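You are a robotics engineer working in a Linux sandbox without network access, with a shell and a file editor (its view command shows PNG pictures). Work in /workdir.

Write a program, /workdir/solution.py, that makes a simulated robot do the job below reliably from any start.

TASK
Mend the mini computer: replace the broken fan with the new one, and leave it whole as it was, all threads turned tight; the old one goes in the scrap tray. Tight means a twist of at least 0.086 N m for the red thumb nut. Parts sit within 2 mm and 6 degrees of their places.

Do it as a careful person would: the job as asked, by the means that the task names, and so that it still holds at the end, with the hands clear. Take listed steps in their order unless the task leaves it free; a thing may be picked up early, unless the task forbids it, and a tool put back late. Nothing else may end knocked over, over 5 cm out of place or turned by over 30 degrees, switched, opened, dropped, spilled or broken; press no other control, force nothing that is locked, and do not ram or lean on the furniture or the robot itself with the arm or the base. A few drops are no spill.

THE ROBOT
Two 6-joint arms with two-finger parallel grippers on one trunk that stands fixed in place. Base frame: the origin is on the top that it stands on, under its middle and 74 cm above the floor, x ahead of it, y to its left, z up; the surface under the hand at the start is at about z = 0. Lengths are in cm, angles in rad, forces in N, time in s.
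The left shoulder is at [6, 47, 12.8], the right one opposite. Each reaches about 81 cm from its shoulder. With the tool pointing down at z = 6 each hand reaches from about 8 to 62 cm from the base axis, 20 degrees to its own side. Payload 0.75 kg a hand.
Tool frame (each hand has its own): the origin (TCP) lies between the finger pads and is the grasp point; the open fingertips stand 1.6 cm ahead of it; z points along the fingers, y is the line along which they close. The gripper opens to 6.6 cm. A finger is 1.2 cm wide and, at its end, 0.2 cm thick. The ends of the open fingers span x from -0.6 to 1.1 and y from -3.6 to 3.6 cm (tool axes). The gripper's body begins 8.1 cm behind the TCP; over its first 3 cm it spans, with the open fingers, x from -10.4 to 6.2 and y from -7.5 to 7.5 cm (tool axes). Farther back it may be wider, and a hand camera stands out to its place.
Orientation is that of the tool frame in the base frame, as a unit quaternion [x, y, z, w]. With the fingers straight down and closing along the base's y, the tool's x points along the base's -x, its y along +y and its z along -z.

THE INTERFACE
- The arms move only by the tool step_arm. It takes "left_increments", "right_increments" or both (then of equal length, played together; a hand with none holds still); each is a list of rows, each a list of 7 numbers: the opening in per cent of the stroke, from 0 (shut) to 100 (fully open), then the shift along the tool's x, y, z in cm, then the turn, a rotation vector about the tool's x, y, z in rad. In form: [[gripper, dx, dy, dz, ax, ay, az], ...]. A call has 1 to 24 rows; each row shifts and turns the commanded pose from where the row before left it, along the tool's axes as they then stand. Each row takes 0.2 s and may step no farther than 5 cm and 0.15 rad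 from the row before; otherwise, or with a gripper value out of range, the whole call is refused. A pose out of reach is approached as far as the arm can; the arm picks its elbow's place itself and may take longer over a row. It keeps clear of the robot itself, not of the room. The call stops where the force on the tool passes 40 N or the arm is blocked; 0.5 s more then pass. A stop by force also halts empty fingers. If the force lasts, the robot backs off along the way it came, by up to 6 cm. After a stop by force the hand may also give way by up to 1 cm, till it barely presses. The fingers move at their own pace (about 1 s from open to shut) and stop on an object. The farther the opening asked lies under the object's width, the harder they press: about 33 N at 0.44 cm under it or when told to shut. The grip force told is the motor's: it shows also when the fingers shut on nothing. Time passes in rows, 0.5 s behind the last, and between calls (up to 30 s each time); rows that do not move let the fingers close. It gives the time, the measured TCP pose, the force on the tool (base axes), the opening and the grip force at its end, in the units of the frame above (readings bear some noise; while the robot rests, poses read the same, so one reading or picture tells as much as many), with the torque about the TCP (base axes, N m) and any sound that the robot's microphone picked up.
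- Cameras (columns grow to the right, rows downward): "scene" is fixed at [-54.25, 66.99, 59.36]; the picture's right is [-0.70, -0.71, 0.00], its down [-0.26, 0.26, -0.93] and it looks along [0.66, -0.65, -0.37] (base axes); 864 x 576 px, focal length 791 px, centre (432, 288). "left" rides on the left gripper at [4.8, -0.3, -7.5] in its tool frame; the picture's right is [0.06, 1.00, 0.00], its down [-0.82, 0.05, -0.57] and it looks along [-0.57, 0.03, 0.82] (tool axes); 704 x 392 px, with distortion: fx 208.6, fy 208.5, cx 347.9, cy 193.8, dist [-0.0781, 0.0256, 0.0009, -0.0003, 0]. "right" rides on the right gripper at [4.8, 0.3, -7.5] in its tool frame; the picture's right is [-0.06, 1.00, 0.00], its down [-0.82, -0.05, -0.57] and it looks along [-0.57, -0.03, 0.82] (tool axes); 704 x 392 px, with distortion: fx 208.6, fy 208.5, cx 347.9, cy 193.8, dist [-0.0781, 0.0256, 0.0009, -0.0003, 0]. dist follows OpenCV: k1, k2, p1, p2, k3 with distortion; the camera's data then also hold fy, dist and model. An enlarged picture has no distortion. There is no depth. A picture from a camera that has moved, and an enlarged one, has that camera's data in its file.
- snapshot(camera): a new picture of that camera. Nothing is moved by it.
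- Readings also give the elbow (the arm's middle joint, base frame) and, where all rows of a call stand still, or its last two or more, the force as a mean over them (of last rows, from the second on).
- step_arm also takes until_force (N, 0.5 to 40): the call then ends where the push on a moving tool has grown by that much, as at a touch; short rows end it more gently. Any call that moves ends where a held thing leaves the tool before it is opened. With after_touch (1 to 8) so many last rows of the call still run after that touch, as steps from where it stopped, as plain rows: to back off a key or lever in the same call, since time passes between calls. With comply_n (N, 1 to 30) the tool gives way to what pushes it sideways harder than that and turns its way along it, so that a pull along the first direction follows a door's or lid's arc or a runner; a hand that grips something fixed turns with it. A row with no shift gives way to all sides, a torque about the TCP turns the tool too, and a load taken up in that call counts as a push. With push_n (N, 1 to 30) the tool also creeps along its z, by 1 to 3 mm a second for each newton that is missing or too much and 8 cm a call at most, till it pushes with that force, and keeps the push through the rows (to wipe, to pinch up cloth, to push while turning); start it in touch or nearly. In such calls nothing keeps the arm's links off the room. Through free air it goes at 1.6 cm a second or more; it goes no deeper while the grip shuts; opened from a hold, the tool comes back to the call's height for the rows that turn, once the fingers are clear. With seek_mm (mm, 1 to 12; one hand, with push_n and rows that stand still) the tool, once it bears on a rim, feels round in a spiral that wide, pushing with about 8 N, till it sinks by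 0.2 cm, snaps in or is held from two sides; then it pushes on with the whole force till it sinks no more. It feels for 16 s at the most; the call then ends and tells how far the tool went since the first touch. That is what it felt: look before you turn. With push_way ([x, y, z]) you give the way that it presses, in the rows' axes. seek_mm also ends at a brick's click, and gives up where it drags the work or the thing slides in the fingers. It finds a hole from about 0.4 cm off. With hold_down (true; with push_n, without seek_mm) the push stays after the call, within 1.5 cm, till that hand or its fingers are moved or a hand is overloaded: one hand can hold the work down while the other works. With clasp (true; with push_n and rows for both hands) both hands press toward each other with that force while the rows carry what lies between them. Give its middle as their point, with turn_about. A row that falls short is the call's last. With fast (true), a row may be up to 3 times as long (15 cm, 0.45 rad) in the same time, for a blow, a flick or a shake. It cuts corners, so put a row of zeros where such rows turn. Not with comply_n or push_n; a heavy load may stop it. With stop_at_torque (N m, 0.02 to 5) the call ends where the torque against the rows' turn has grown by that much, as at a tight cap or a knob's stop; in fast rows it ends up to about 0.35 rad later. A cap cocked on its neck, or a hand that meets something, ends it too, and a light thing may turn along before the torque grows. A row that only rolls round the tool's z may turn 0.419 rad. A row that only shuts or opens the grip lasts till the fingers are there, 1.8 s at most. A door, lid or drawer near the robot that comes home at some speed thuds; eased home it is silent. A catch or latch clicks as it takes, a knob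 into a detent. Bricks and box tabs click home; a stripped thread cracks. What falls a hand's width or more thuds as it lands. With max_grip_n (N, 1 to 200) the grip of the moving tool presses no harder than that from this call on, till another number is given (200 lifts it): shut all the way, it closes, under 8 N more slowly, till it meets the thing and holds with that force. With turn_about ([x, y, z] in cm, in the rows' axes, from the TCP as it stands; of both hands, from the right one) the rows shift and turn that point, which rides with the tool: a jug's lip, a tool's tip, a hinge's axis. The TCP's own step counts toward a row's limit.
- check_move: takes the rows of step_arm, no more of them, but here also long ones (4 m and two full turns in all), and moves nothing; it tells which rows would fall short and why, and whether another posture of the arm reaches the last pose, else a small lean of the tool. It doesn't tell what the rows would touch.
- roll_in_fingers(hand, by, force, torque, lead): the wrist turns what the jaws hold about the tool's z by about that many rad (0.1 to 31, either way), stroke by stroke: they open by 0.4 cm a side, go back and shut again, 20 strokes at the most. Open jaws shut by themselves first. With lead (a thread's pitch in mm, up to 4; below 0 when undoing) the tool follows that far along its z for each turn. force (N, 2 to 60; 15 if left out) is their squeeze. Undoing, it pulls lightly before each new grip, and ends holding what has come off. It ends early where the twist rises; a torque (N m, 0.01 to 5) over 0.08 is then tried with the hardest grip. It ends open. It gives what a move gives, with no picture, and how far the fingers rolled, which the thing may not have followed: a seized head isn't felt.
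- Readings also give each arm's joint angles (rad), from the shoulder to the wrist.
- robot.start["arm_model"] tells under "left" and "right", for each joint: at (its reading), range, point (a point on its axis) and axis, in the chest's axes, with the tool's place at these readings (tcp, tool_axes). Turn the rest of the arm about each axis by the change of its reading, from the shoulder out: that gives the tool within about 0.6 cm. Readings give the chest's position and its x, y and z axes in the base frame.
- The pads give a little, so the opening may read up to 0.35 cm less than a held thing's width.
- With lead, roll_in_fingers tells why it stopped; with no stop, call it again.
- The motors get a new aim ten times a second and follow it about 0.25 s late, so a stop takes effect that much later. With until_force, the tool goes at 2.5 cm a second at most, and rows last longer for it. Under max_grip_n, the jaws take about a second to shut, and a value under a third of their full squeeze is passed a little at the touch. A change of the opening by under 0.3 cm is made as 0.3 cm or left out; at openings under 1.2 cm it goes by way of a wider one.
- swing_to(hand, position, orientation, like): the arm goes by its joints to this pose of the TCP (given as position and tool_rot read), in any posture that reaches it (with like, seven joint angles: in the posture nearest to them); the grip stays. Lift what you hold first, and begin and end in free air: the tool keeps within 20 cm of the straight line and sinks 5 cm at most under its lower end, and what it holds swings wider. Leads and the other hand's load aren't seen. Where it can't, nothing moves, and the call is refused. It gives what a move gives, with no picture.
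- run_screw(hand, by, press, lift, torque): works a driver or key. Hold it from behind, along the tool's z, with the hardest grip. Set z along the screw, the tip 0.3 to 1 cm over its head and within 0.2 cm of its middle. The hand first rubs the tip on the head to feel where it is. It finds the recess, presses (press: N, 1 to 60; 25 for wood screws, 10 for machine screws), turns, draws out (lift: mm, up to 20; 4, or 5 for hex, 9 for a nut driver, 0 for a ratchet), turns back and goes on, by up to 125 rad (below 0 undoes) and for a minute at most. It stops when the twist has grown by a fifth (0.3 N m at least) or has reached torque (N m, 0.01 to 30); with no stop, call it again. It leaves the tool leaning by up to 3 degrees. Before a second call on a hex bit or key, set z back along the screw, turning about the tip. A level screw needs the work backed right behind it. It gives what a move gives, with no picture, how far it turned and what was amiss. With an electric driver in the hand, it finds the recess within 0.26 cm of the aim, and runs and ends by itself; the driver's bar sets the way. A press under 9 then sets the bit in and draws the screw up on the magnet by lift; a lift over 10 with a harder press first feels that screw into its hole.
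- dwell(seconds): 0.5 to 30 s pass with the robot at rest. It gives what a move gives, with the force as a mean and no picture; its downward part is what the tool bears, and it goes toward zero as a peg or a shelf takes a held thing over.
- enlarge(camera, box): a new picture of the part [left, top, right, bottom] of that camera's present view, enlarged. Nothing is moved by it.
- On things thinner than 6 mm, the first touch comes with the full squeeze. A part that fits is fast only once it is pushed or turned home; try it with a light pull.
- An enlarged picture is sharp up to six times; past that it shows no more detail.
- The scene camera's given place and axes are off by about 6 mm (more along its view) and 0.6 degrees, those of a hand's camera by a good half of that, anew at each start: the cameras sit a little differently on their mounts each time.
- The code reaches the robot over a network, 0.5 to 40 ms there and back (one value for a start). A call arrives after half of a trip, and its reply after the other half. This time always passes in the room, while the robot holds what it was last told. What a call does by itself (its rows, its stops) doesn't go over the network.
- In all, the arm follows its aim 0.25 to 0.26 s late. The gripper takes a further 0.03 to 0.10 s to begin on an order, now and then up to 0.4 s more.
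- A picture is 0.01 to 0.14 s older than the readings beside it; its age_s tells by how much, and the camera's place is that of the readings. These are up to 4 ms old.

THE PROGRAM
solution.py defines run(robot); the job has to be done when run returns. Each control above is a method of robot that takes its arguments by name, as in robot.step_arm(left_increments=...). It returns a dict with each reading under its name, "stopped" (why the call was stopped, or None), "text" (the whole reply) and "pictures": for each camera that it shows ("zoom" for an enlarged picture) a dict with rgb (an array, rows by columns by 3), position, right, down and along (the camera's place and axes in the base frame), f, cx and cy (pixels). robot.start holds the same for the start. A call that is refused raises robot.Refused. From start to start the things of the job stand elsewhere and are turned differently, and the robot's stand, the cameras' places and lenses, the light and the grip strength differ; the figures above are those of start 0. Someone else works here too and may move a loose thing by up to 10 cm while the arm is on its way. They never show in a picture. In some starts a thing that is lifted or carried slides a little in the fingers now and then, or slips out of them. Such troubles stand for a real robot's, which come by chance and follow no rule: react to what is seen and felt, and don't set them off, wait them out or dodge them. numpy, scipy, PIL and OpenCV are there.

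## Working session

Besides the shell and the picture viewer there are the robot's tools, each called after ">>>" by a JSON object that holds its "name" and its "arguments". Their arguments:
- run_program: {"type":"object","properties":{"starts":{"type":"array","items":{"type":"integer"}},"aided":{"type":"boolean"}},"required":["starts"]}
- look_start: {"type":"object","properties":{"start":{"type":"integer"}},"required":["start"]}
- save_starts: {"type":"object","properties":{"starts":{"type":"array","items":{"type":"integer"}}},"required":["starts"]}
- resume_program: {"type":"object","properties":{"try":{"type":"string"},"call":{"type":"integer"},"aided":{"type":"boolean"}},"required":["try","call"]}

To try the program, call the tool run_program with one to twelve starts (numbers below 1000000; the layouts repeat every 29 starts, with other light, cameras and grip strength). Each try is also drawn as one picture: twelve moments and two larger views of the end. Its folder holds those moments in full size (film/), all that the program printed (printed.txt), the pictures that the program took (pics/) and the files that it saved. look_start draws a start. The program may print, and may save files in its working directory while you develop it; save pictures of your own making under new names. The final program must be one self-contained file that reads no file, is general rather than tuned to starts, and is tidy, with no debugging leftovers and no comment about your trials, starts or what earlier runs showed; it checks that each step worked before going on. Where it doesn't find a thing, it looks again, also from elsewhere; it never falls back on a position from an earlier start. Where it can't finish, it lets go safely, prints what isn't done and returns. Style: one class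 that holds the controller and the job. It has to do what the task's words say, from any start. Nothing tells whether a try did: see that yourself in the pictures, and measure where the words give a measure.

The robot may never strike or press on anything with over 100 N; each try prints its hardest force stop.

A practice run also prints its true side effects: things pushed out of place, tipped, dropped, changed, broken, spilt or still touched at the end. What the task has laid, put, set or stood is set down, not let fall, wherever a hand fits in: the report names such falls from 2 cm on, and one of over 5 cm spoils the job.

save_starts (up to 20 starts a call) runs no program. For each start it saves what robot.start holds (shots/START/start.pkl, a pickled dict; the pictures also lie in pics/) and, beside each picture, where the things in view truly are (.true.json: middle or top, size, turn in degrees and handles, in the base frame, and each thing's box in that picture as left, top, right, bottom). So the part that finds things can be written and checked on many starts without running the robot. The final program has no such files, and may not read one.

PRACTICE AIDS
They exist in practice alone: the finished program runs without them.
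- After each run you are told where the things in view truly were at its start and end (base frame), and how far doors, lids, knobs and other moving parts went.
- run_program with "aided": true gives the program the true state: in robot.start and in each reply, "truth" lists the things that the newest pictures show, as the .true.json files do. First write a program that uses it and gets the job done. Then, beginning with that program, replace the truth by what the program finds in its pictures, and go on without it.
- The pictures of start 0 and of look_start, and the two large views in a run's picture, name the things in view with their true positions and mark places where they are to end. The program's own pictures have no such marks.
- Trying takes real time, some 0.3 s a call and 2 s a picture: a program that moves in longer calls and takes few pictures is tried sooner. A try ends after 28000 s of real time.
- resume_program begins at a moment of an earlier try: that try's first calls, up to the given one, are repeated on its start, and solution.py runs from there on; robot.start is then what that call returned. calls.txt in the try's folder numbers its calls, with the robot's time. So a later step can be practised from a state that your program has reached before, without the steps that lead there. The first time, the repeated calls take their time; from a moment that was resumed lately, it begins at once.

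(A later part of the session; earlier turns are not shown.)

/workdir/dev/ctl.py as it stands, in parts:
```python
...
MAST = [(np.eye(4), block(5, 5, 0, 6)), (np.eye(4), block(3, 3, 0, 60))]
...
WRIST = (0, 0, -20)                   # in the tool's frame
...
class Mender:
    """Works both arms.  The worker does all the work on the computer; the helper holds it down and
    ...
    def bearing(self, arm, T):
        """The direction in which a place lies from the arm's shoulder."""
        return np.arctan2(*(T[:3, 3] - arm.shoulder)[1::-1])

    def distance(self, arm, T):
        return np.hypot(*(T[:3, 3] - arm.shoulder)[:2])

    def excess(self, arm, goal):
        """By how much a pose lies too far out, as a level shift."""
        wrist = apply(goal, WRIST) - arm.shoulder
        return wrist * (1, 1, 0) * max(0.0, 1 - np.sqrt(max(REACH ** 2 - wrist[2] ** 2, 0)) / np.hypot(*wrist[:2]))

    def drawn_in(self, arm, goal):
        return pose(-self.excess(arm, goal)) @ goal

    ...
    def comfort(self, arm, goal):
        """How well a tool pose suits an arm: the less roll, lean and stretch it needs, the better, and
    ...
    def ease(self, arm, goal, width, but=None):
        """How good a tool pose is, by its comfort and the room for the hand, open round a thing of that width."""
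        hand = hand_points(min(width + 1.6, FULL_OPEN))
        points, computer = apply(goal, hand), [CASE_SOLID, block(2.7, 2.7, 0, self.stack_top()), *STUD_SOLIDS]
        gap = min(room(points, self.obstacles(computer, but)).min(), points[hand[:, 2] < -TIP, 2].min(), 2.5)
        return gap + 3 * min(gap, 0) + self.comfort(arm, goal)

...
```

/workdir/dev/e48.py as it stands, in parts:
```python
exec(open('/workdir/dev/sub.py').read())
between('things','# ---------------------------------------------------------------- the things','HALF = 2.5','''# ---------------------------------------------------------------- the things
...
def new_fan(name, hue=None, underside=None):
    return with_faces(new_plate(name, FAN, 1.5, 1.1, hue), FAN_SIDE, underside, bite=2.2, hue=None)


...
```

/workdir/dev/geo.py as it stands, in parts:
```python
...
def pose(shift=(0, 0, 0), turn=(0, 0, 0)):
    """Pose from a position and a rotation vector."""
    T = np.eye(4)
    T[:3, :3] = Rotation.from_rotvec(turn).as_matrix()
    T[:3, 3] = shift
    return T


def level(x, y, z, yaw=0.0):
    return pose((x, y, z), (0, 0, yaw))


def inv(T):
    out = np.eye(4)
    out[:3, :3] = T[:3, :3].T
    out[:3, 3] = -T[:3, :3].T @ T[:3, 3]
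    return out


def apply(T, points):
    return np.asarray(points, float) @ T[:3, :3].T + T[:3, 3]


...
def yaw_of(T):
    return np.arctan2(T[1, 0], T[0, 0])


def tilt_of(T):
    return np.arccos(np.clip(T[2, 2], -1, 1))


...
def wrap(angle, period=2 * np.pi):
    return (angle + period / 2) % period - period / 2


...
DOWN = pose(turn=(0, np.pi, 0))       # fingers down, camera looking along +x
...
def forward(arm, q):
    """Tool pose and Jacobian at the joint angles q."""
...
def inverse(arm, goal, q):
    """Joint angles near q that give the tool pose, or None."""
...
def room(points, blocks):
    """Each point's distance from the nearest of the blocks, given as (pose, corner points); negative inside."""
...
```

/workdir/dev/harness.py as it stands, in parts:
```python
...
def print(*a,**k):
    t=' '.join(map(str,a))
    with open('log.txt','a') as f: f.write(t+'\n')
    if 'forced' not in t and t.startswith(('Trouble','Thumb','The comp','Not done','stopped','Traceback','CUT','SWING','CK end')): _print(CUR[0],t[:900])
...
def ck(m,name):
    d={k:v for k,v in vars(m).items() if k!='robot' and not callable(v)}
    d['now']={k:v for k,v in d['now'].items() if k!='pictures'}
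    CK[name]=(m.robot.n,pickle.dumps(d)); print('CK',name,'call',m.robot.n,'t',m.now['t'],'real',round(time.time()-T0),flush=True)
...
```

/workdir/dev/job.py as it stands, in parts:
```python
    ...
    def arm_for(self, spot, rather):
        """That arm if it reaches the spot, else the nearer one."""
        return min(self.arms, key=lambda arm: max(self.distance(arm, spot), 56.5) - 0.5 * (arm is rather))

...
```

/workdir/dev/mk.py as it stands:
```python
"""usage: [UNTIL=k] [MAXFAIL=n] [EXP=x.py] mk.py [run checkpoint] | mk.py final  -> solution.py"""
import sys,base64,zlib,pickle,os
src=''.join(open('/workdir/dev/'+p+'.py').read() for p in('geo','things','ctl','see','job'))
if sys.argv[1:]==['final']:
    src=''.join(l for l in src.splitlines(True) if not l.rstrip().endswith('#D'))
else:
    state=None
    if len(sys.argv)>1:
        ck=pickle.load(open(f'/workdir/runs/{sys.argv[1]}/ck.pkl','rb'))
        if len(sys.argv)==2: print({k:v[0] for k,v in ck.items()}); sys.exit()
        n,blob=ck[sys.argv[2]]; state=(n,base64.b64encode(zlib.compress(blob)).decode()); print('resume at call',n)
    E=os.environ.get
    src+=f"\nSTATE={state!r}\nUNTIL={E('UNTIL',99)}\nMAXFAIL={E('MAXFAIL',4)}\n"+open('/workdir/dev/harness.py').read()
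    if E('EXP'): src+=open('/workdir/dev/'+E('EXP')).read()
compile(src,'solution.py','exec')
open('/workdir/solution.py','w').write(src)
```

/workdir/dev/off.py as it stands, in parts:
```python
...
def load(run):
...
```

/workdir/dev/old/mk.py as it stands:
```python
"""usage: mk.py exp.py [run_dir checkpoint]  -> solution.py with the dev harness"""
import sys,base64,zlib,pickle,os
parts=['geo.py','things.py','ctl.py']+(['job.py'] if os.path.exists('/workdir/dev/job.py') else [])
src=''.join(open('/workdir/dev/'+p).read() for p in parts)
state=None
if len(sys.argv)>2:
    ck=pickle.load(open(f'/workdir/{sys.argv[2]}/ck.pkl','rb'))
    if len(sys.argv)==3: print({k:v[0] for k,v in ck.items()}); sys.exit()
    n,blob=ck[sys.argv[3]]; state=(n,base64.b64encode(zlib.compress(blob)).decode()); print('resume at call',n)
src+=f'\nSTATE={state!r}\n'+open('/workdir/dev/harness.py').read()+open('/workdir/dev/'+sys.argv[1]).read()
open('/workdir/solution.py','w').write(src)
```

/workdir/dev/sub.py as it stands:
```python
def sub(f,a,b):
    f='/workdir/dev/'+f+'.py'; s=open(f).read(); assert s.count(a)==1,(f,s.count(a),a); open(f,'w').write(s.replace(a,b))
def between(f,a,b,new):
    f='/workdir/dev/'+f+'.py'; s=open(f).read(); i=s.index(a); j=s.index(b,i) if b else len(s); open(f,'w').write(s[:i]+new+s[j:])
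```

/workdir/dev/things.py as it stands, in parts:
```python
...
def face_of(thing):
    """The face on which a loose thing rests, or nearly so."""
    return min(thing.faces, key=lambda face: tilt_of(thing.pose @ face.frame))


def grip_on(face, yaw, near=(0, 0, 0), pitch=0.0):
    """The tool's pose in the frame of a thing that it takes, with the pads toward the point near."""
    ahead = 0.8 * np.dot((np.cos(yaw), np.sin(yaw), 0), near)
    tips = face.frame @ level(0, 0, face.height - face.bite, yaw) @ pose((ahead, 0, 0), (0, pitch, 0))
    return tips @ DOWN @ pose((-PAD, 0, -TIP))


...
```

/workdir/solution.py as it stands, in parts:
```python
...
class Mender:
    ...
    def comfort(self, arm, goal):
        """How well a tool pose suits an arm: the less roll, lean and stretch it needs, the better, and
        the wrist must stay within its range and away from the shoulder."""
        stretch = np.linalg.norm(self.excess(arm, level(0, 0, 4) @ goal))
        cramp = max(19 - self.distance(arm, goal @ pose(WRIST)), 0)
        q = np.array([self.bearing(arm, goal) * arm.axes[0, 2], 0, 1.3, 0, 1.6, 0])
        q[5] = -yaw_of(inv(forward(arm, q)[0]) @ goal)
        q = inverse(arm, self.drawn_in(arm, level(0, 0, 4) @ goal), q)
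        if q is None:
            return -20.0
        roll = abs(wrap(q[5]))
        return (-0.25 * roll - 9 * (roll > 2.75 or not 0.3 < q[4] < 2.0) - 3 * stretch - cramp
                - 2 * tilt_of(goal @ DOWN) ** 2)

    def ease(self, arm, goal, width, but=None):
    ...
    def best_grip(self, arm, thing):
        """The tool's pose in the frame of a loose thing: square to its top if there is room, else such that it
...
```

```bash
cd /workdir && awk '/===== 6/,/===== 7/' runs/054_start33/log.txt | grep -v -E "torques|slide|settle [0-9]|^ load" | cut -c1-230 | head -90
```

```text
===== 6 fit the new fan
CK 6 call 363 t 925.2 real 893
 pc 132 1.0 [33.411  4.609  7.778] [-96.744   0.072]
  grip tilt 0.0 hold 0.0 tool 0.0 5.0 2.33 -0.17
 loose 133 0.98 [ 1.5 -2.  -0.1 -0.3 -0.1 -0.3]
  marks [0.29, 0.14, 0.17, 1.0, 0.19]
  grip tilt 0.0 hold 0.0 tool 0.0 5.0 2.33 -0.17
 loose 134 0.93 [ 0.4  0.2 -0.1  0.2 -0.2 -0.2]
 loose 135 0.89 [-0.1 -0.  -0.1  0.   0.  -0. ]
  shut 4.88 32.8 [ 4.   0.6 21. ]
  lay [9. 9.] [0. 0. 0.] 2.37
  down [-1.9  0.4 -1.3  0.1 -0.8 -0. ] 0.56
  grip tilt 0.0 hold 0.0 tool 0.0 5.0 2.48 -0.02
 loose 138 0.98 [-1.2 -0.6 -0.2  0.1  0.1  0.4]
  marks [1.0, 0.4, 0.36, 0.29, 0.28]
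  grip tilt 0.0 hold 0.0 tool 0.0 5.0 2.48 -0.02
 loose 139 0.0 
Trouble: the new fan is not where it was
FAIL at call 403 see_loose:1175 < pick_up:1241 < fetch:1288 < fit_plate:1617 < attempt:1698
CK f1 call 403 t 1021.8 real 948
  scan left 141 new fan 1 [3.348 8.844 0.   ] 0.96 [3.39  8.924 0.01 ] 0.2
 pc 142 1.0 [33.376  4.598  7.764] [-96.682   0.14 ]
  grip tilt 0.0 hold 32.0 tool 32.0 5.0 0.96 -0.68
 loose 143 0.98 [-0.4  0.6 -0.9  0.  -0.1  0.2]
  marks [0.9, 0.33, 0.4, 0.31, 0.16]
  grip tilt 0.0 hold 0.0 tool 0.0 5.0 -7.18 -0.42
 loose 144 0.93 [ 0.3 -1.   1.  -0.2  0.3 -0.2]
CUT None ["left hand out of reach, approached as far as the arm can: row 1 (row 1: the arm would meet the robot's body; short by 0.7 cm and 0.035 rad)"]
Trouble: the left arm does not reach its place
FAIL at call 421 play:668 < shake:716 < settle:724 < pick_up:1242 < fetch:1288 < fit_plate:1617 < attempt:1698
CK f2 call 421 t 1048.0 real 965
 pc 145 1.0 [33.373  4.603  7.772] [-96.724   0.063]
  grip tilt 0.3 hold 32.0 tool 31.0 5.0 0.9 -0.66
 loose 146 0.97 [-0.3  0.8 -1.   0.3 -0.3  0.2]
  marks [0.87, 0.23, 0.27, 0.24, 0.11]
  grip tilt 0.0 hold 37.0 tool 37.0 5.0 -4.26 -1.09
 loose 147 0.91 [ 0.9 -0.3  1.6  0.2  0.2 -0.1]
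 loose 148 0.86 [ 0.3 -0.1  0.1 -0.  -0.  -0. ]
CUT None ["left hand out of reach, approached as far as the arm can: row 1 (row 1: the arm would meet the robot's body; short by 0.3 cm and 0.017 rad)"]
Trouble: the left arm does not reach its place
FAIL at call 441 play:668 < shake:716 < settle:724 < pick_up:1244 < fetch:1288 < fit_plate:1617 < attempt:1698
CK f3 call 441 t 1089.9 real 986
 pc 149 1.0 [33.395  4.621  7.796] [-96.716   0.099]
  grip tilt 0.3 hold 32.0 tool 31.0 5.0 0.83 -0.67
 loose 150 0.97 [-1.2  0.5 -1.7 -0.2 -0.3  0.2]
  marks [0.92, 0.35, 0.35, 0.23, 0.15]
  grip tilt 0.0 hold 0.0 tool 0.0 5.0 -6.41 -0.02
 loose 151 0.9 [ 0.2 -0.6  0.9 -0.1 -0.1 -0.1]
CUT None ["left hand out of reach, approached as far as the arm can: row 1 (row 1: the arm would meet the robot's body; short by 0.3 cm and 0.017 rad)"]
Trouble: the left arm does not reach its place
FAIL at call 457 play:668 < shake:716 < settle:724 < pick_up:1242 < fetch:1288 < fit_plate:1617 < attempt:1698
CK f4 call 457 t 1114.2 real 1000
 pc 152 1.0 [33.392  4.649  7.755] [-96.779   0.124]
  grip tilt 0.1 hold 32.0 tool 32.0 5.0 0.99 -0.68
 loose 153 0.98 [-0.1  0.8 -1.   0.1 -0.1  0. ]
  marks [0.86, 0.26, 0.26, 0.36, 0.15]
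  grip tilt 0.0 hold 0.0 tool 0.0 5.0 -7.08 -0.36
 loose 154 0.94 [ 0.7 -0.5  1.  -0.1 -0.1 -0. ]
CUT None ["left hand out of reach, approached as far as the arm can: row 1 (row 1: the arm would meet the robot's body; short by 1.3 cm and 0.052 rad)"]
Trouble: the left arm does not reach its place
FAIL at call 473 play:668 < shake:716 < settle:724 < pick_up:1242 < fetch:1288 < fit_plate:1617 < attempt:1698
CK f5 call 473 t 1139.8 real 1013
 pc 155 1.0 [33.396  4.608  7.763] [-96.771   0.07 ]
  grip tilt 0.2 hold 0.0 tool 0.0 5.0 -7.03 -0.42
 loose 156 0.99 [-0.7 -0.6 -0.1 -0.2  0.5 -0.1]
  marks [1.0, 0.3, 0.29, 0.31, 0.1]
  grip tilt 0.0 hold 32.0 tool 32.0 5.0 0.98 -0.68
 loose 157 0.93 [-0.3  1.  -0.4  0.  -0.1  0.2]
 loose 158 0.91 [-0.1 -0.1 -0.1 -0.  -0.   0.1]
  shut 4.88 33.0 [ 6.5 -0.7 19.4]
  lay [11.  23.5] [ 0.  0. 32.] 1.36
  down [-0.1  3.9  0.5 -0.4 -0.4 -0. ] 12.65
  grip tilt 0.0 hold 0.0 tool 0.0 5.0 2.17 -0.33
 loose 161 0.99 [ 1.3  4.  -0.2  0.2 -0.1 -0.1]
  marks [1.0, 0.31, 0.32, 0.19, 0.21]
  grip tilt 0.0 hold 0.0 tool 0.0 5.0 2.17 -0.33
 loose 162 0.92 [-0.5 -0.1 -0.   0.2 -0.3  0. ]
 loose 163 0.86 [-0.2 -0.2  0.  -0.2  0.1  0.1]
  shut 4.9 33.3 [-12.   -0.6  19.3]
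 pc 165 0.99 [33.403  4.622  7.787] [-96.746   0.098]
 pc 166 0.99 [33.361  4.629  7.775] [-96.57    0.224]
 pc 168 0.99 [33.388  4.646  7.804] [-96.612   0.15 ]
  dipped [[-0.0, -0.2, -1.4], [0.0, -0.2, -1.9]] 2.46
 pc 170 1.0 [33.383  4.633  7.803] [-96.631   0.093]
 pc 172 1.0 [33.393  4.61   7.784] [-96.643   0.061]
 pc 174 0.98 [33.354  4.626  7.807] [-96.692   0.063]
 pc 176 1.0 [33.343  4.613  7.81 ] [-96.581   0.079]
 pc 178 1.0 [33.378  4.624  7.797] [-96.713   0.112]
 pc 180 1.0 [33.349  4.642  7.791] [-96.634   0.074]
 pc 182 1.0 [33.395  4.646  7.812] [-96.611   0.173]
```

```bash
cd /workdir && cat > dev/p17.py <<'E'
import pickle,sys
src=''.join(open('/workdir/dev/'+p+'.py').read() for p in('geo','things','ctl','see','job'))
exec(''.join(l for l in src.splitlines(True) if not l.rstrip().endswith('#D')))
np.set_printoptions(precision=2,suppress=True,linewidth=200)
def state(run,ck):
    m=Mender.__new__(Mender); m.__dict__.update(pickle.loads(pickle.load(open(f'/workdir/runs/{run}/ck.pkl','rb'))[ck][1])); return m
def posture(m,arm,goal):
    q = np.array([m.bearing(arm, goal) * arm.axes[0, 2], 0, 1.3, 0, 1.6, 0])
    q[5] = -yaw_of(inv(forward(arm, q)[0]) @ goal)
    return inverse(arm, m.drawn_in(arm, level(0, 0, 4) @ goal), q)
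if __name__=='__main__':
    m=state('054_start33','f2'); arm=m.worker; t=m.new_fan; face=face_of(t)
    print(np.array(m.robot.start['arm_model']['left']['range']) if hasattr(m,'robot') else '', t.pose[:3,3], np.degrees(yaw_of(t.pose)))
    for yaw,pitch in product(face.yaws,(0,0.3,-0.3,0.45,-0.45,-0.55,0.65,-0.8)):
        g=grip_on(face,yaw,t.binding*(not pitch),pitch); goal=t.pose@g
        print(round(np.degrees(yaw_of(goal@DOWN))),pitch,'ease',round(m.ease(arm,goal,5.0,t),2),'comfort',round(m.comfort(arm,goal),2),posture(m,arm,goal))
    s=pickle.load(open('/workdir/shots/0/start.pkl','rb')); print(s['arm_model']['left']['range'])
E
python3 dev/p17.py; grep -h "meet the robot" runs/0[45]*/log.txt | wc -l; grep -l "meet the robot" runs/0[345]*/log.txt
```

```text
 [3.35 8.93 0.02] -89.14609890913839
-89 0 ease -6.72 comfort -0.02 [1.64 0.18 1.92 0.01 1.04 0.08]
-89 0.3 ease -11.27 comfort -0.2 [1.63 0.43 1.58 0.03 1.44 0.06]
-89 -0.3 ease -6.9 comfort -0.21 [ 1.65  0.06  2.12 -0.04  0.67  0.12]
-89 0.45 ease -11.49 comfort -0.43 [1.62 0.53 1.44 0.03 1.62 0.06]
-89 -0.45 ease -0.39 comfort -0.44 [ 1.66 -0.    2.25 -0.1   0.45  0.18]
-89 -0.55 ease 0.9 comfort -0.66 [ 1.67 -0.03  2.33 -0.19  0.31  0.28]
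-89 0.65 ease -12.21 comfort -0.87 [1.62 0.69 1.26 0.04 1.85 0.06]
-89 -0.8 ease -9.36 comfort -10.9 [ 1.69 -0.06  2.52 -2.42  0.15  2.52]
1 0 ease -7.19 comfort -0.42 [1.67 0.22 1.87 0.01 1.06 1.68]
1 0.3 ease -6.87 comfort -0.51 [1.46 0.23 1.89 0.34 1.08 1.3 ]
1 -0.3 ease -8.17 comfort -0.66 [ 1.79  0.25  1.85 -0.32  1.14  1.95]
1 0.45 ease -5.77 comfort -0.7 [1.38 0.27 1.89 0.5  1.13 1.15]
1 -0.45 ease -9.5 comfort -0.92 [ 1.87  0.3   1.82 -0.45  1.21  2.08]
1 -0.55 ease -9.73 comfort -1.14 [ 1.91  0.33  1.81 -0.53  1.26  2.16]
1 0.65 ease -4.6 comfort -1.1 [1.29 0.33 1.88 0.68 1.22 0.98]
1 -0.8 ease -12.56 comfort -1.85 [ 2.01  0.44  1.77 -0.71  1.41  2.31]
91 0 ease -8.14 comfort -9.76 [ 1.64  0.16  1.95  0.01  1.03 -3.06]
91 0.3 ease -7.43 comfort -9.93 [ 1.66  0.04  2.15 -0.04  0.65 -3.01]
91 -0.3 ease -21.01 comfort -9.96 [ 1.63  0.4   1.62  0.03  1.43 -3.08]
91 0.45 ease -7.63 comfort -10.13 [ 1.67 -0.02  2.28 -0.1   0.44 -2.95]
91 -0.45 ease -21.26 comfort -10.18 [ 1.62  0.51  1.48  0.03  1.61 -3.08]
91 -0.55 ease -21.47 comfort -10.39 [ 1.62  0.58  1.38  0.04  1.73 -3.08]
91 0.65 ease -8.41 comfort -10.46 [ 1.68 -0.06  2.44 -0.53  0.14 -2.51]
91 -0.8 ease -22.63 comfort -11.07 [ 1.61  0.78  1.15  0.05  2.02 -3.08]
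-179 0 ease -7.17 comfort -0.36 [ 1.69  0.22  1.87  0.01  1.06 -1.44]
-179 0.3 ease -8.34 comfort -0.47 [ 1.81  0.26  1.84 -0.31  1.14 -1.17]
-179 -0.3 ease -7.04 comfort -0.64 [ 1.48  0.23  1.89  0.35  1.08 -1.82]
-179 0.45 ease -9.27 comfort -0.66 [ 1.88  0.31  1.82 -0.45  1.21 -1.04]
-179 -0.45 ease -7.27 comfort -0.9 [ 1.4   0.26  1.89  0.5   1.13 -1.97]
-179 -0.55 ease -6.48 comfort -1.13 [ 1.35  0.29  1.89  0.59  1.17 -2.07]
-179 0.65 ease -11.8 comfort -1.06 [ 1.96  0.38  1.79 -0.61  1.32 -0.9 ]
-179 -0.8 ease -5.24 comfort -1.86 [ 1.25  0.38  1.87  0.79  1.3  -2.26]
[[-3.05433, 3.05433], [-1.81514, 1.22173], [0.0, 0.0], [0.03491, 3.10669], [-3.05433, 3.05433], [-1.8326, 2.19911], [-3.05433, 3.05433]]
16
runs/042_start33/log.txt
runs/044_start122/log.txt
runs/048_start14/log.txt
runs/048_start25/log.txt
runs/051_start23/log.txt
runs/054_start33/log.txt
```

```bash
cd /workdir && cat > dev/p18.py <<'E'
__name__='x'
exec(open('/workdir/dev/p17.py').read())
m=state('054_start33','f2')
for t in m.things:
    if t is not m.new_fan: t.pose=None
m.pc=level(33,5,0,0)
def comfort_with(graded):
    def comfort(self, arm, goal):
        stretch = np.linalg.norm(self.excess(arm, level(0, 0, 4) @ goal))
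        cramp = max(19 - self.distance(arm, goal @ pose(WRIST)), 0)
        q = posture(self,arm,goal)
        if q is None: return -20.0
        roll = abs(wrap(q[5]))
        lim = 9 * (roll > 2.75 or q[4]>2.0)+45*max(0.3-q[4],0) if graded else 9 * (roll > 2.75 or not 0.3 < q[4] < 2.0)
        return (-0.25 * roll - lim - 3 * stretch - cramp - 2 * tilt_of(goal @ DOWN) ** 2)
    return comfort
rng=np.random.default_rng(0)
for thing,w in ((m.new_fan,5.0),(m.nuts[0],1.6)):
    m.new_fan.pose=None; thing.place=None
    res={}
    for r in (8,9,10,11,12,14):
        for n in range(24):
            a=rng.uniform(-1.9,1.9); thing.pose=level(r*np.cos(a),r*np.sin(a),0,rng.uniform(0,6.3))
            if room(apply(thing.pose,thing.solid),MAST).min()<0.3: continue
            face=thing.faces[0]; arm=m.arm_for(thing.pose,m.worker)
            P=(0,0.3,-0.3,-0.55,0.65,-0.45,0.5,-0.7)
            C={a_.hand:[] for a_ in m.arms}
            for a_ in m.arms:
              if m.distance(a_,thing.pose)>56.5 and a_ is not arm: continue
              for yaw,p in product(face.yaws,P):
                goal=thing.pose@grip_on(face,yaw,(0,0,0),p)
                Mender.comfort=comfort_with(0); c0=m.comfort(a_,goal); e=m.ease(a_,goal,w,thing)-c0
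                Mender.comfort=comfort_with(1); c1=m.comfort(a_,goal)
                C[a_.hand].append((p,e,c0,c1,3*(abs(p)>.2)))
            def ok(rows,ps,k):
                b=max((x for x in rows if x[0] in ps),key=lambda x:x[1]+x[k]-x[4]); return b[1]>-1.0 and b[k]>-5
            own=C[arm.hand]; both=sum(C.values(),[])
            res.setdefault(r,[]).append([ok(own,P[:5],2),ok(own,P[:5],3),ok(own,P[:6],3),ok(own,P,3),ok(both,P[:6],3),ok(both,P,3)])
    print(thing.name,'now | graded | +(-.45) | +all | either arm | either+all')
    for r,v in res.items(): print(' ',r,len(v),np.mean(v,0))
    thing.pose=None
E
time python3 dev/p18.py
```

```text
new fan now | graded | +(-.45) | +all | either arm | either+all
  9 17 [0.71 0.88 0.88 0.88 0.76 0.76]
  10 23 [0.96 1.   1.   1.   1.   1.  ]
  11 24 [0.96 1.   1.   1.   1.   1.  ]
  12 24 [1. 1. 1. 1. 1. 1.]
  14 24 [1. 1. 1. 1. 1. 1.]
thumb nut now | graded | +(-.45) | +all | either arm | either+all
  8 23 [0.57 0.57 0.57 0.57 0.7  0.7 ]
  9 24 [0.92 0.92 0.92 0.92 0.92 0.92]
  10 24 [1. 1. 1. 1. 1. 1.]
  11 24 [1. 1. 1. 1. 1. 1.]
  12 24 [1. 1. 1. 1. 1. 1.]
  14 24 [1. 1. 1. 1. 1. 1.]
real	3m22.797s
user	3m22.892s
sys	0m0.048s
```

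```bash
cd /workdir && cat > /tmp/e.py <<'E'
exec(open('/workdir/dev/sub.py').read())
sub('ctl','''the wrist must stay within its range and away from the shoulder."""''','''the wrist must stay bent, within its range and away from the shoulder."""''')
sub('ctl',"""        return (-0.25 * roll - 9 * (roll > 2.75 or not 0.3 < q[4] < 2.0) - 3 * stretch - cramp
                - 2 * tilt_of(goal @ DOWN) ** 2)
""","""        return (-0.25 * roll - 9 * (roll > 2.75 or q[4] > 2.0) - 45 * max(0.3 - q[4], 0) - 3 * stretch - cramp
                - 2 * tilt_of(goal @ DOWN) ** 2)
""")
E
python3 /tmp/e.py && python3 - <<'E'
__name__='x'
exec(open('/workdir/dev/p17.py').read())
for ck in ('f2','f3','f4','f5'):
    m=state('054_start33',ck); t=m.new_fan; t.missed=[]
    g=m.best_grip(m.worker,t); print(ck,round(np.degrees(tilt_of(g@DOWN))),round(m.ease(m.worker,t.pose@g,5.0,t),2))
E
python3 dev/mk.py final && python3 dev/lint.py | grep -v " top$"; awk 'length>120' solution.py | wc -l; mkdir -p dev/old/v51 && cp dev/{geo,things,ctl,see,job}.py solution.py dev/old/v51/ && md5sum solution.py && diff dev/old/v49/solution.py solution.py
```

```text
f2 32 0.9
f3 32 0.83
f4 32 0.99
f5 32 0.88
unused top []
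unused methods [] dups set()
stored never read set()
self undefined set()
prints ["print(f'Thumb nut tightened to about {np.mean(twists[-2:]):.2f} N m.')", "print('Trouble:', trouble)", "print('Trouble:', trouble)", "print('Not done:', '; '.join(name for name, *_ in steps[done:]))", "print('The computer is mended.')"]
0
11f4c705fe643e7f6681819ccee87d07  solution.py
653c653
<         rows = []
---
>         rows, aim = [], arm.aim
655c655
<             step = twist(inv(forward(arm, arm.aim)[0]) @ forward(arm, q)[0])
---
>             step = twist(inv(forward(arm, aim)[0]) @ forward(arm, q)[0])
657c657
<             pieces = int(max(np.linalg.norm(step[:3]) / 4.5, np.abs(q - arm.aim).max() / 0.41,
---
>             pieces = int(max(np.linalg.norm(step[:3]) / 4.5, np.abs(q - aim).max() / 0.41,
659c659
<             places = [forward(arm, arm.aim + (q - arm.aim) * k / pieces)[0] for k in range(pieces + 1)]
---
>             places = [forward(arm, aim + (q - aim) * k / pieces)[0] for k in range(pieces + 1)]
662c662
<             arm.aim = np.array(q)
---
>             aim = np.array(q)
664a665
>             arm.aim = self.joints(arm)        # where the aim stays if the rest is cut short
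666,667c667,668
<                 arm.aim = self.joints(arm)
<                 raise RuntimeError(f"the {arm.hand} arm stopped: {self.now['stopped'] or 'out of reach'}")
---
>                 raise RuntimeError(self.now['stopped'] or f'the {arm.hand} arm does not reach its place')
>         arm.aim = aim
814c815
<         the wrist must stay within its range and away from the shoulder."""
---
>         the wrist must stay bent, within its range and away from the shoulder."""
823c824
<         return (-0.25 * roll - 9 * (roll > 2.75 or not 0.3 < q[4] < 2.0) - 3 * stretch - cramp
---
>         return (-0.25 * roll - 9 * (roll > 2.75 or q[4] > 2.0) - 45 * max(0.3 - q[4], 0) - 3 * stretch - cramp
976,978c977
<         if not plates:
<             model.parts.append((SINK, tall))
<         elif not case_only:
---
>         if plates and not case_only:
980a980,981
>         elif not case_only:
>             model.parts.append((SINK, tall))
1080c1081,1082
<         """Measure where the computer is, which should be within reach of where it was."""
---
>         """Measure where the computer is, which should be within reach of where it was.  A search can slip
>         along parallel edges, so its result counts only if it is clearly better than the fit at the old place."""
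1086c1088,1089
<             T, share = best_of([(T, share), locate(bare, model, flat(self.pc), reach, arm.doubt)])
---
>             found = locate(bare, model, flat(self.pc), reach, arm.doubt)
>             T, share = found if share < 0.6 or found[1] > share + 0.14 else (T, share)
1571a1575,1577
>         if not self.plates():                 # the heat sink's fins look alike, and a load hides the case's ends
>             self.travel(arm, self.over_computer(arm, 16, 0, 0, 0))
>             self.see_computer(arm, 6.0, case_only=True)
```

>>> {"name": "run_program", "arguments": {"starts": [233,236,237,238,240,242,243,247,248,249,251,256]}}

```text
start 233: the program ran to its end; ended at 2132 s after 908 calls; force stops 0; side effects: none; picture: runs/055_start233/film.png
truly, at the start (base frame, cm): mini computer middle [22.3, 14.4, 4.4], turned -45.0 degrees; new fan middle [40.8, 3.9, 0.8], turned 122.0 degrees; dust filter middle [22.3, 14.4, 7.0], turned -45.0 degrees; finger guard middle [22.3, 14.4, 7.5], turned -45.0 degrees; red thumb nut middle [19.4, 14.4, 8.3], turned -45.0 degrees; red thumb nut middle [25.1, 14.4, 8.3], turned -45.0 degrees; broken fan middle [22.3, 14.4, 5.9], turned -45.0 degrees; scrap tray top [27.5, -17.3, 0.4], turned -58.0 degrees; scrap tray middle [27.5, -17.3, 1.4], turned -58.0 degrees; leaflet middle [57.6, 9.4, 13.3], turned -91.0 degrees
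truly, at the end (base frame, cm): mini computer middle [22.2, 14.5, 4.4], turned -45.0 degrees; new fan middle [22.1, 14.5, 5.9], turned -45.0 degrees; dust filter middle [22.2, 14.5, 7.0], turned -45.0 degrees; finger guard middle [22.2, 14.5, 7.5], turned -45.0 degrees; red thumb nut middle [19.3, 14.5, 8.3], turned -73.0 degrees; red thumb nut middle [25.0, 14.4, 8.3], turned -83.0 degrees; broken fan middle [28.7, -16.6, 1.2], turned -148.0 degrees; scrap tray top [27.5, -17.3, 0.4], turned -58.0 degrees; scrap tray middle [27.5, -17.3, 1.4], turned -58.0 degrees
Trouble: the broken fan binds on the other stud
Thumb nut tightened to about 0.17 N m.
Thumb nut tightened to about 0.17 N m.
The computer is mended.

start 236: the program ran to its end; ended at 2299 s after 995 calls; force stops 0; side effects: none; picture: runs/055_start236/film.png
truly, at the start (base frame, cm): mini computer middle [33.2, 4.8, 4.4], turned -96.0 degrees; new fan middle [10.4, -16.8, 0.8], turned -59.0 degrees; dust filter middle [33.2, 4.8, 7.0], turned -96.0 degrees; finger guard middle [33.2, 4.8, 7.5], turned -96.0 degrees; red thumb nut middle [31.4, 7.1, 8.3], turned -96.0 degrees; red thumb nut middle [35.0, 2.6, 8.3], turned -96.0 degrees; broken fan middle [33.2, 4.8, 5.9], turned -96.0 degrees; scrap tray top [16.4, -0.9, 0.4], turned 23.0 degrees; leaflet middle [54.2, 10.1, 13.3], turned -84.0 degrees; scrap tray middle [16.4, -0.9, 1.4], turned 23.0 degrees
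truly, at the end (base frame, cm): mini computer middle [33.2, 4.9, 4.4], turned -96.0 degrees; new fan middle [33.2, 4.9, 5.9], turned -97.0 degrees; dust filter middle [33.1, 4.9, 7.0], turned -98.0 degrees; finger guard middle [33.1, 5.0, 7.5], turned -97.0 degrees; red thumb nut middle [31.4, 7.1, 8.3], turned -158.0 degrees; red thumb nut middle [34.9, 2.7, 8.3], turned 163.0 degrees; broken fan middle [16.3, -1.1, 1.2], turned -156.0 degrees; scrap tray top [16.4, -0.9, 0.4], turned 23.0 degrees; leaflet middle [54.2, 10.1, 13.3], turned -84.0 degrees
Thumb nut tightened to about 0.18 N m.
Trouble: the thumb nut does not go onto the studs
Thumb nut tightened to about 0.20 N m.
The computer is mended.

start 237: the program ran to its end; ended at 1732 s after 808 calls; force stops 0; side effects: none; picture: runs/055_start237/film.png
truly, at the start (base frame, cm): mini computer middle [17.4, -2.6, 4.4], turned -122.0 degrees; new fan middle [19.3, -26.1, 0.8], turned -8.0 degrees; dust filter middle [17.4, -2.6, 7.0], turned -122.0 degrees; finger guard middle [17.4, -2.6, 7.5], turned -122.0 degrees; red thumb nut middle [16.8, 0.2, 8.3], turned -122.0 degrees; red thumb nut middle [18.1, -5.3, 8.3], turned -122.0 degrees; broken fan middle [17.4, -2.6, 5.9], turned -122.0 degrees; scrap tray top [36.2, -15.3, 0.4], turned 13.0 degrees; scrap tray middle [36.2, -15.3, 1.4], turned 13.0 degrees; leaflet middle [57.3, -17.6, 13.3], turned -87.0 degrees
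truly, at the end (base frame, cm): mini computer middle [17.3, -2.7, 4.4], turned -122.0 degrees; new fan middle [17.3, -2.8, 5.9], turned -122.0 degrees; dust filter middle [17.3, -2.8, 7.0], turned -123.0 degrees; finger guard middle [17.3, -2.8, 7.5], turned -123.0 degrees; red thumb nut middle [16.7, 0.0, 8.3], turned -144.0 degrees; red thumb nut middle [18.0, -5.5, 8.3], turned -136.0 degrees; broken fan middle [35.9, -14.7, 1.2], turned -167.0 degrees; scrap tray top [35.9, -15.4, 0.4], turned 13.0 degrees; scrap tray middle [35.9, -15.4, 1.4], turned 13.0 degrees; leaflet middle [57.3, -17.6, 13.3], turned -87.0 degrees
Thumb nut tightened to about 0.21 N m.
Thumb nut tightened to about 0.18 N m.
The computer is mended.

start 238: the program ran to its end; ended at 2326 s after 916 calls; force stops 0; side effects: none; picture: runs/055_start238/film.png
truly, at the start (base frame, cm): mini computer middle [34.5, -0.6, 4.4], turned -98.0 degrees; new fan middle [14.4, -1.6, 0.8], turned 46.0 degrees; dust filter middle [34.5, -0.6, 7.0], turned -98.0 degrees; finger guard middle [34.5, -0.6, 7.5], turned -98.0 degrees; red thumb nut middle [32.8, 1.6, 8.3], turned -98.0 degrees; red thumb nut middle [36.3, -2.9, 8.3], turned -98.0 degrees; broken fan middle [34.5, -0.6, 5.9], turned -98.0 degrees; scrap tray top [34.8, -19.6, 0.4], turned -54.0 degrees; scrap tray middle [34.8, -19.6, 1.4], turned -54.0 degrees; leaflet middle [58.3, 7.3, 13.3], turned -82.0 degrees
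truly, at the end (base frame, cm): mini computer middle [33.9, -1.0, 4.4], turned -94.0 degrees; new fan middle [33.9, -1.0, 5.9], turned -94.0 degrees; dust filter middle [33.9, -1.1, 7.0], turned -95.0 degrees; finger guard middle [33.9, -1.0, 7.5], turned -95.0 degrees; red thumb nut middle [32.1, 1.1, 8.3], turned 104.0 degrees; red thumb nut middle [35.8, -3.2, 8.3], turned -127.0 degrees; broken fan middle [33.4, -20.2, 1.2], turned -54.0 degrees; scrap tray top [34.8, -19.6, 0.4], turned -54.0 degrees; scrap tray middle [34.8, -19.6, 1.4], turned -54.0 degrees
Thumb nut tightened to about 0.21 N m.
Thumb nut tightened to about 0.18 N m.
The computer is mended.

start 240: the program ran to its end; ended at 2328 s after 1012 calls; force stops 0; side effects: none; picture: runs/055_start240/film.png
truly, at the start (base frame, cm): mini computer middle [33.1, 1.9, 4.4], turned -135.0 degrees; new fan middle [29.2, -13.9, 0.8], turned 174.0 degrees; dust filter middle [33.1, 1.9, 7.0], turned -135.0 degrees; finger guard middle [33.1, 1.9, 7.5], turned -135.0 degrees; red thumb nut middle [33.1, 4.8, 8.3], turned -135.0 degrees; red thumb nut middle [33.0, -0.9, 8.3], turned -135.0 degrees; broken fan middle [33.1, 1.9, 5.9], turned -135.0 degrees; scrap tray top [22.4, -26.0, 0.4], turned -97.0 degrees; scrap tray middle [22.4, -26.0, 1.4], turned -97.0 degrees; leaflet middle [58.4, -3.7, 13.3], turned -95.0 degrees
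truly, at the end (base frame, cm): mini computer middle [32.5, 2.1, 4.4], turned -140.0 degrees; new fan middle [32.4, 2.1, 5.9], turned -140.0 degrees; dust filter middle [32.4, 2.1, 7.0], turned -140.0 degrees; finger guard middle [32.5, 2.1, 7.5], turned -140.0 degrees; red thumb nut middle [32.7, 4.9, 8.3], turned -168.0 degrees; red thumb nut middle [32.2, -0.8, 8.3], turned 146.0 degrees; broken fan middle [22.5, -25.6, 1.2], turned 83.0 degrees; scrap tray top [22.4, -26.0, 0.4], turned -97.0 degrees; scrap tray middle [22.4, -26.0, 1.4], turned -97.0 degrees
Trouble: the dust filter binds on the other stud
Trouble: the dust filter binds on the other stud
Thumb nut tightened to about 0.18 N m.
Thumb nut tightened to about 0.19 N m.
The computer is mended.

start 242: the program ran to its end; ended at 2112 s after 886 calls; force stops 0; side effects: none; picture: runs/055_start242/film.png
truly, at the start (base frame, cm): mini computer middle [23.7, 3.2, 4.4], turned -123.0 degrees; new fan middle [30.5, -19.7, 0.8], turned 113.0 degrees; dust filter middle [23.7, 3.2, 7.0], turned -123.0 degrees; finger guard middle [23.7, 3.2, 7.5], turned -123.0 degrees; red thumb nut middle [23.1, 6.0, 8.3], turned -123.0 degrees; red thumb nut middle [24.3, 0.4, 8.3], turned -123.0 degrees; broken fan middle [23.7, 3.2, 5.9], turned -123.0 degrees; scrap tray top [21.6, -33.3, 0.4], turned -62.0 degrees; leaflet middle [54.0, 6.0, 13.3], turned -88.0 degrees; scrap tray middle [21.6, -33.3, 1.4], turned -62.0 degrees
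truly, at the end (base frame, cm): mini computer middle [23.3, 3.8, 4.4], turned -124.0 degrees; new fan middle [23.3, 3.8, 5.9], turned -124.0 degrees; dust filter middle [23.3, 3.8, 7.0], turned -124.0 degrees; finger guard middle [23.4, 3.7, 7.5], turned -124.0 degrees; red thumb nut middle [22.8, 6.6, 8.3], turned -144.0 degrees; red thumb nut middle [23.9, 1.0, 8.3], turned -155.0 degrees; broken fan middle [22.5, -32.6, 1.2], turned 118.0 degrees; scrap tray top [21.6, -33.3, 0.4], turned -62.0 degrees; scrap tray middle [21.6, -33.3, 1.4], turned -62.0 degrees
Trouble: the broken fan is not where it was
Trouble: the right arm does not reach its place
Thumb nut tightened to about 0.17 N m.
Trouble: stopped in row 16 (left hand): the held thing left the tool; the commanded pose is now the measured one
Thumb nut tightened to about 0.17 N m.
The computer is mended.

start 243: the program ran to its end; ended at 2570 s after 1075 calls; force stops 0; side effects: none; picture: runs/055_start243/film.png
truly, at the start (base frame, cm): mini computer middle [30.9, 0.4, 4.4], turned -136.0 degrees; new fan middle [25.0, -28.2, 0.8], turned -42.0 degrees; dust filter middle [30.9, 0.4, 7.0], turned -136.0 degrees; finger guard middle [30.9, 0.4, 7.5], turned -136.0 degrees; red thumb nut middle [30.9, 3.3, 8.3], turned -136.0 degrees; red thumb nut middle [30.8, -2.4, 8.3], turned -136.0 degrees; broken fan middle [30.9, 0.4, 5.9], turned -136.0 degrees; scrap tray top [8.6, -16.6, 0.4], turned 25.0 degrees; leaflet middle [56.6, -11.3, 13.3], turned -96.0 degrees; scrap tray middle [8.6, -16.6, 1.4], turned 25.0 degrees
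truly, at the end (base frame, cm): mini computer middle [30.8, 0.3, 4.4], turned -134.0 degrees; new fan middle [30.8, 0.3, 5.9], turned -134.0 degrees; dust filter middle [30.8, 0.3, 7.0], turned -134.0 degrees; finger guard middle [30.9, 0.3, 7.5], turned -134.0 degrees; red thumb nut middle [30.8, 3.1, 8.3], turned -151.0 degrees; red thumb nut middle [30.9, -2.6, 8.3], turned -170.0 degrees; broken fan middle [8.5, -16.3, 1.2], turned 25.0 degrees; scrap tray top [8.6, -16.6, 0.4], turned 25.0 degrees; scrap tray middle [8.6, -16.6, 1.4], turned 25.0 degrees; leaflet middle [56.6, -11.3, 13.3], turned -96.0 degrees
Trouble: the new fan is not where it was
Thumb nut tightened to about 0.17 N m.
Trouble: a thumb nut is not on its stud
Trouble: a thumb nut is not on its stud
Thumb nut tightened to about 0.19 N m.
The computer is mended.

start 247: the program ran to its end; ended at 1936 s after 872 calls; force stops 0; side effects: none; picture: runs/055_start247/film.png
truly, at the start (base frame, cm): mini computer middle [28.5, 8.7, 4.4], turned -45.0 degrees; new fan middle [32.5, -10.4, 0.8], turned 98.0 degrees; dust filter middle [28.5, 8.7, 7.0], turned -45.0 degrees; finger guard middle [28.5, 8.7, 7.5], turned -45.0 degrees; red thumb nut middle [25.6, 8.7, 8.3], turned -45.0 degrees; red thumb nut middle [31.3, 8.7, 8.3], turned -45.0 degrees; broken fan middle [28.5, 8.7, 5.9], turned -45.0 degrees; scrap tray top [14.8, -12.6, 0.4], turned 139.0 degrees; scrap tray middle [14.8, -12.6, 1.4], turned 139.0 degrees; leaflet middle [55.2, 2.4, 13.3], turned -90.0 degrees
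truly, at the end (base frame, cm): mini computer middle [28.4, 8.8, 4.4], turned -45.0 degrees; new fan middle [28.4, 8.8, 5.9], turned -45.0 degrees; dust filter middle [28.4, 8.8, 7.0], turned -45.0 degrees; finger guard middle [28.3, 8.7, 7.5], turned -44.0 degrees; red thumb nut middle [25.5, 8.8, 8.3], turned -123.0 degrees; red thumb nut middle [31.2, 8.8, 8.3], turned -63.0 degrees; broken fan middle [14.8, -12.6, 1.2], turned -41.0 degrees; scrap tray top [14.8, -12.6, 0.4], turned 139.0 degrees; scrap tray middle [14.8, -12.6, 1.4], turned 139.0 degrees
Trouble: stopped in row 10 (left hand): the held thing left the tool; the commanded pose is now the measured one
Thumb nut tightened to about 0.21 N m.
Thumb nut tightened to about 0.21 N m.
The computer is mended.

start 248: the program ran to its end; ended at 1870 s after 805 calls; force stops 0; side effects: none; picture: runs/055_start248/film.png
truly, at the start (base frame, cm): mini computer middle [24.4, 8.1, 4.4], turned -122.0 degrees; new fan middle [19.5, -9.1, 0.8], turned -10.0 degrees; dust filter middle [24.4, 8.1, 7.0], turned -122.0 degrees; finger guard middle [24.4, 8.1, 7.5], turned -122.0 degrees; red thumb nut middle [23.8, 10.8, 8.3], turned -122.0 degrees; red thumb nut middle [25.0, 5.3, 8.3], turned -122.0 degrees; broken fan middle [24.4, 8.1, 5.9], turned -122.0 degrees; scrap tray top [36.6, -16.5, 0.4], turned 161.0 degrees; leaflet middle [54.8, 18.4, 13.3], turned -91.0 degrees; scrap tray middle [36.6, -16.5, 1.4], turned 161.0 degrees
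truly, at the end (base frame, cm): mini computer middle [24.4, 8.0, 4.4], turned -122.0 degrees; new fan middle [24.4, 8.0, 5.9], turned -123.0 degrees; dust filter middle [24.4, 8.0, 7.0], turned -122.0 degrees; finger guard middle [24.5, 8.0, 7.5], turned -122.0 degrees; red thumb nut middle [23.8, 10.8, 8.3], turned -159.0 degrees; red thumb nut middle [25.0, 5.3, 8.3], turned 157.0 degrees; broken fan middle [37.0, -16.1, 1.2], turned -19.0 degrees; scrap tray top [36.6, -16.5, 0.4], turned 161.0 degrees; scrap tray middle [36.6, -16.5, 1.4], turned 161.0 degrees; leaflet middle [54.8, 18.4, 13.3], turned -91.0 degrees
Thumb nut tightened to about 0.20 N m.
Thumb nut tightened to about 0.20 N m.
The computer is mended.

start 249: the program ran to its end; ended at 1980 s after 879 calls; force stops 0; side effects: none; picture: runs/055_start249/film.png
truly, at the start (base frame, cm): mini computer middle [28.4, 10.9, 4.4], turned -141.0 degrees; new fan middle [25.0, -10.9, 0.8], turned -100.0 degrees; dust filter middle [28.4, 10.9, 7.0], turned -141.0 degrees; finger guard middle [28.4, 10.9, 7.5], turned -141.0 degrees; red thumb nut middle [28.8, 13.7, 8.3], turned -141.0 degrees; red thumb nut middle [28.1, 8.1, 8.3], turned -141.0 degrees; broken fan middle [28.4, 10.9, 5.9], turned -141.0 degrees; scrap tray top [12.3, -15.8, 0.4], turned -99.0 degrees; leaflet middle [54.0, -10.5, 13.3], turned -84.0 degrees; scrap tray middle [12.3, -15.8, 1.4], turned -99.0 degrees
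truly, at the end (base frame, cm): mini computer middle [28.4, 10.9, 4.4], turned -141.0 degrees; new fan middle [28.4, 10.9, 5.9], turned -141.0 degrees; dust filter middle [28.4, 10.9, 7.0], turned -142.0 degrees; finger guard middle [28.5, 10.9, 7.5], turned -142.0 degrees; red thumb nut middle [28.7, 13.7, 8.3], turned 172.0 degrees; red thumb nut middle [28.1, 8.1, 8.3], turned -159.0 degrees; broken fan middle [12.6, -14.6, 1.2], turned 81.0 degrees; scrap tray top [12.3, -15.8, 0.4], turned -99.0 degrees; scrap tray middle [12.3, -15.8, 1.4], turned -99.0 degrees; leaflet middle [54.0, -10.5, 13.3], turned -84.0 degrees
Trouble: the new fan is not where it was
Thumb nut tightened to about 0.17 N m.
Thumb nut tightened to about 0.19 N m.
The computer is mended.

start 251: the program ran to its end; ended at 2152 s after 924 calls; force stops 0; side effects: none; picture: runs/055_start251/film.png
truly, at the start (base frame, cm): mini computer middle [27.0, 1.7, 4.4], turned -106.0 degrees; new fan middle [6.0, -8.6, 0.8], turned -65.0 degrees; dust filter middle [27.0, 1.7, 7.0], turned -106.0 degrees; finger guard middle [27.0, 1.7, 7.5], turned -106.0 degrees; red thumb nut middle [25.6, 4.2, 8.3], turned -106.0 degrees; red thumb nut middle [28.4, -0.8, 8.3], turned -106.0 degrees; broken fan middle [27.0, 1.7, 5.9], turned -106.0 degrees; scrap tray top [25.6, -28.2, 0.4], turned -94.0 degrees; leaflet middle [51.1, 5.7, 13.3], turned -77.0 degrees; scrap tray middle [25.6, -28.2, 1.4], turned -94.0 degrees
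truly, at the end (base frame, cm): mini computer middle [26.9, 1.8, 4.4], turned -106.0 degrees; new fan middle [26.9, 1.8, 5.9], turned -106.0 degrees; dust filter middle [26.9, 1.8, 7.0], turned -106.0 degrees; finger guard middle [26.9, 1.9, 7.5], turned -106.0 degrees; red thumb nut middle [25.6, 4.3, 8.3], turned -105.0 degrees; red thumb nut middle [28.3, -0.7, 8.3], turned -157.0 degrees; broken fan middle [26.0, -28.0, 1.2], turned -95.0 degrees; scrap tray top [25.6, -28.2, 0.4], turned -94.0 degrees; scrap tray middle [25.6, -28.2, 1.4], turned -94.0 degrees
Trouble: the dust filter is not where it was
Thumb nut tightened to about 0.17 N m.
Thumb nut tightened to about 0.19 N m.
The computer is mended.

start 256: the program ran to its end; ended at 1867 s after 875 calls; force stops 0; side effects: none; picture: runs/055_start256/film.png
truly, at the start (base frame, cm): mini computer middle [16.7, 4.2, 4.4], turned -122.0 degrees; new fan middle [32.4, -7.2, 0.8], turned 52.0 degrees; dust filter middle [16.7, 4.2, 7.0], turned -122.0 degrees; finger guard middle [16.7, 4.2, 7.5], turned -122.0 degrees; red thumb nut middle [16.0, 7.0, 8.3], turned -122.0 degrees; red thumb nut middle [17.3, 1.5, 8.3], turned -122.0 degrees; broken fan middle [16.7, 4.2, 5.9], turned -122.0 degrees; scrap tray top [28.0, -25.0, 0.4], turned -72.0 degrees; leaflet middle [53.8, -4.6, 13.3], turned -89.0 degrees; scrap tray middle [28.0, -25.0, 1.4], turned -72.0 degrees
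truly, at the end (base frame, cm): mini computer middle [16.7, 4.3, 4.4], turned -122.0 degrees; new fan middle [16.6, 4.3, 5.9], turned -122.0 degrees; dust filter middle [16.6, 4.3, 7.0], turned -122.0 degrees; finger guard middle [16.6, 4.3, 7.5], turned 148.0 degrees; red thumb nut middle [16.0, 7.0, 8.3], turned -171.0 degrees; red thumb nut middle [17.3, 1.5, 8.3], turned -133.0 degrees; broken fan middle [29.1, -24.3, 1.2], turned -73.0 degrees; scrap tray top [28.0, -25.0, 0.4], turned -72.0 degrees; scrap tray middle [28.0, -25.0, 1.4], turned -72.0 degrees
Trouble: stopped in row 12 (left hand): the held thing left the tool; the commanded pose is now the measured one
Thumb nut tightened to about 0.19 N m.
Thumb nut tightened to about 0.19 N m.
The computer is mended.
```

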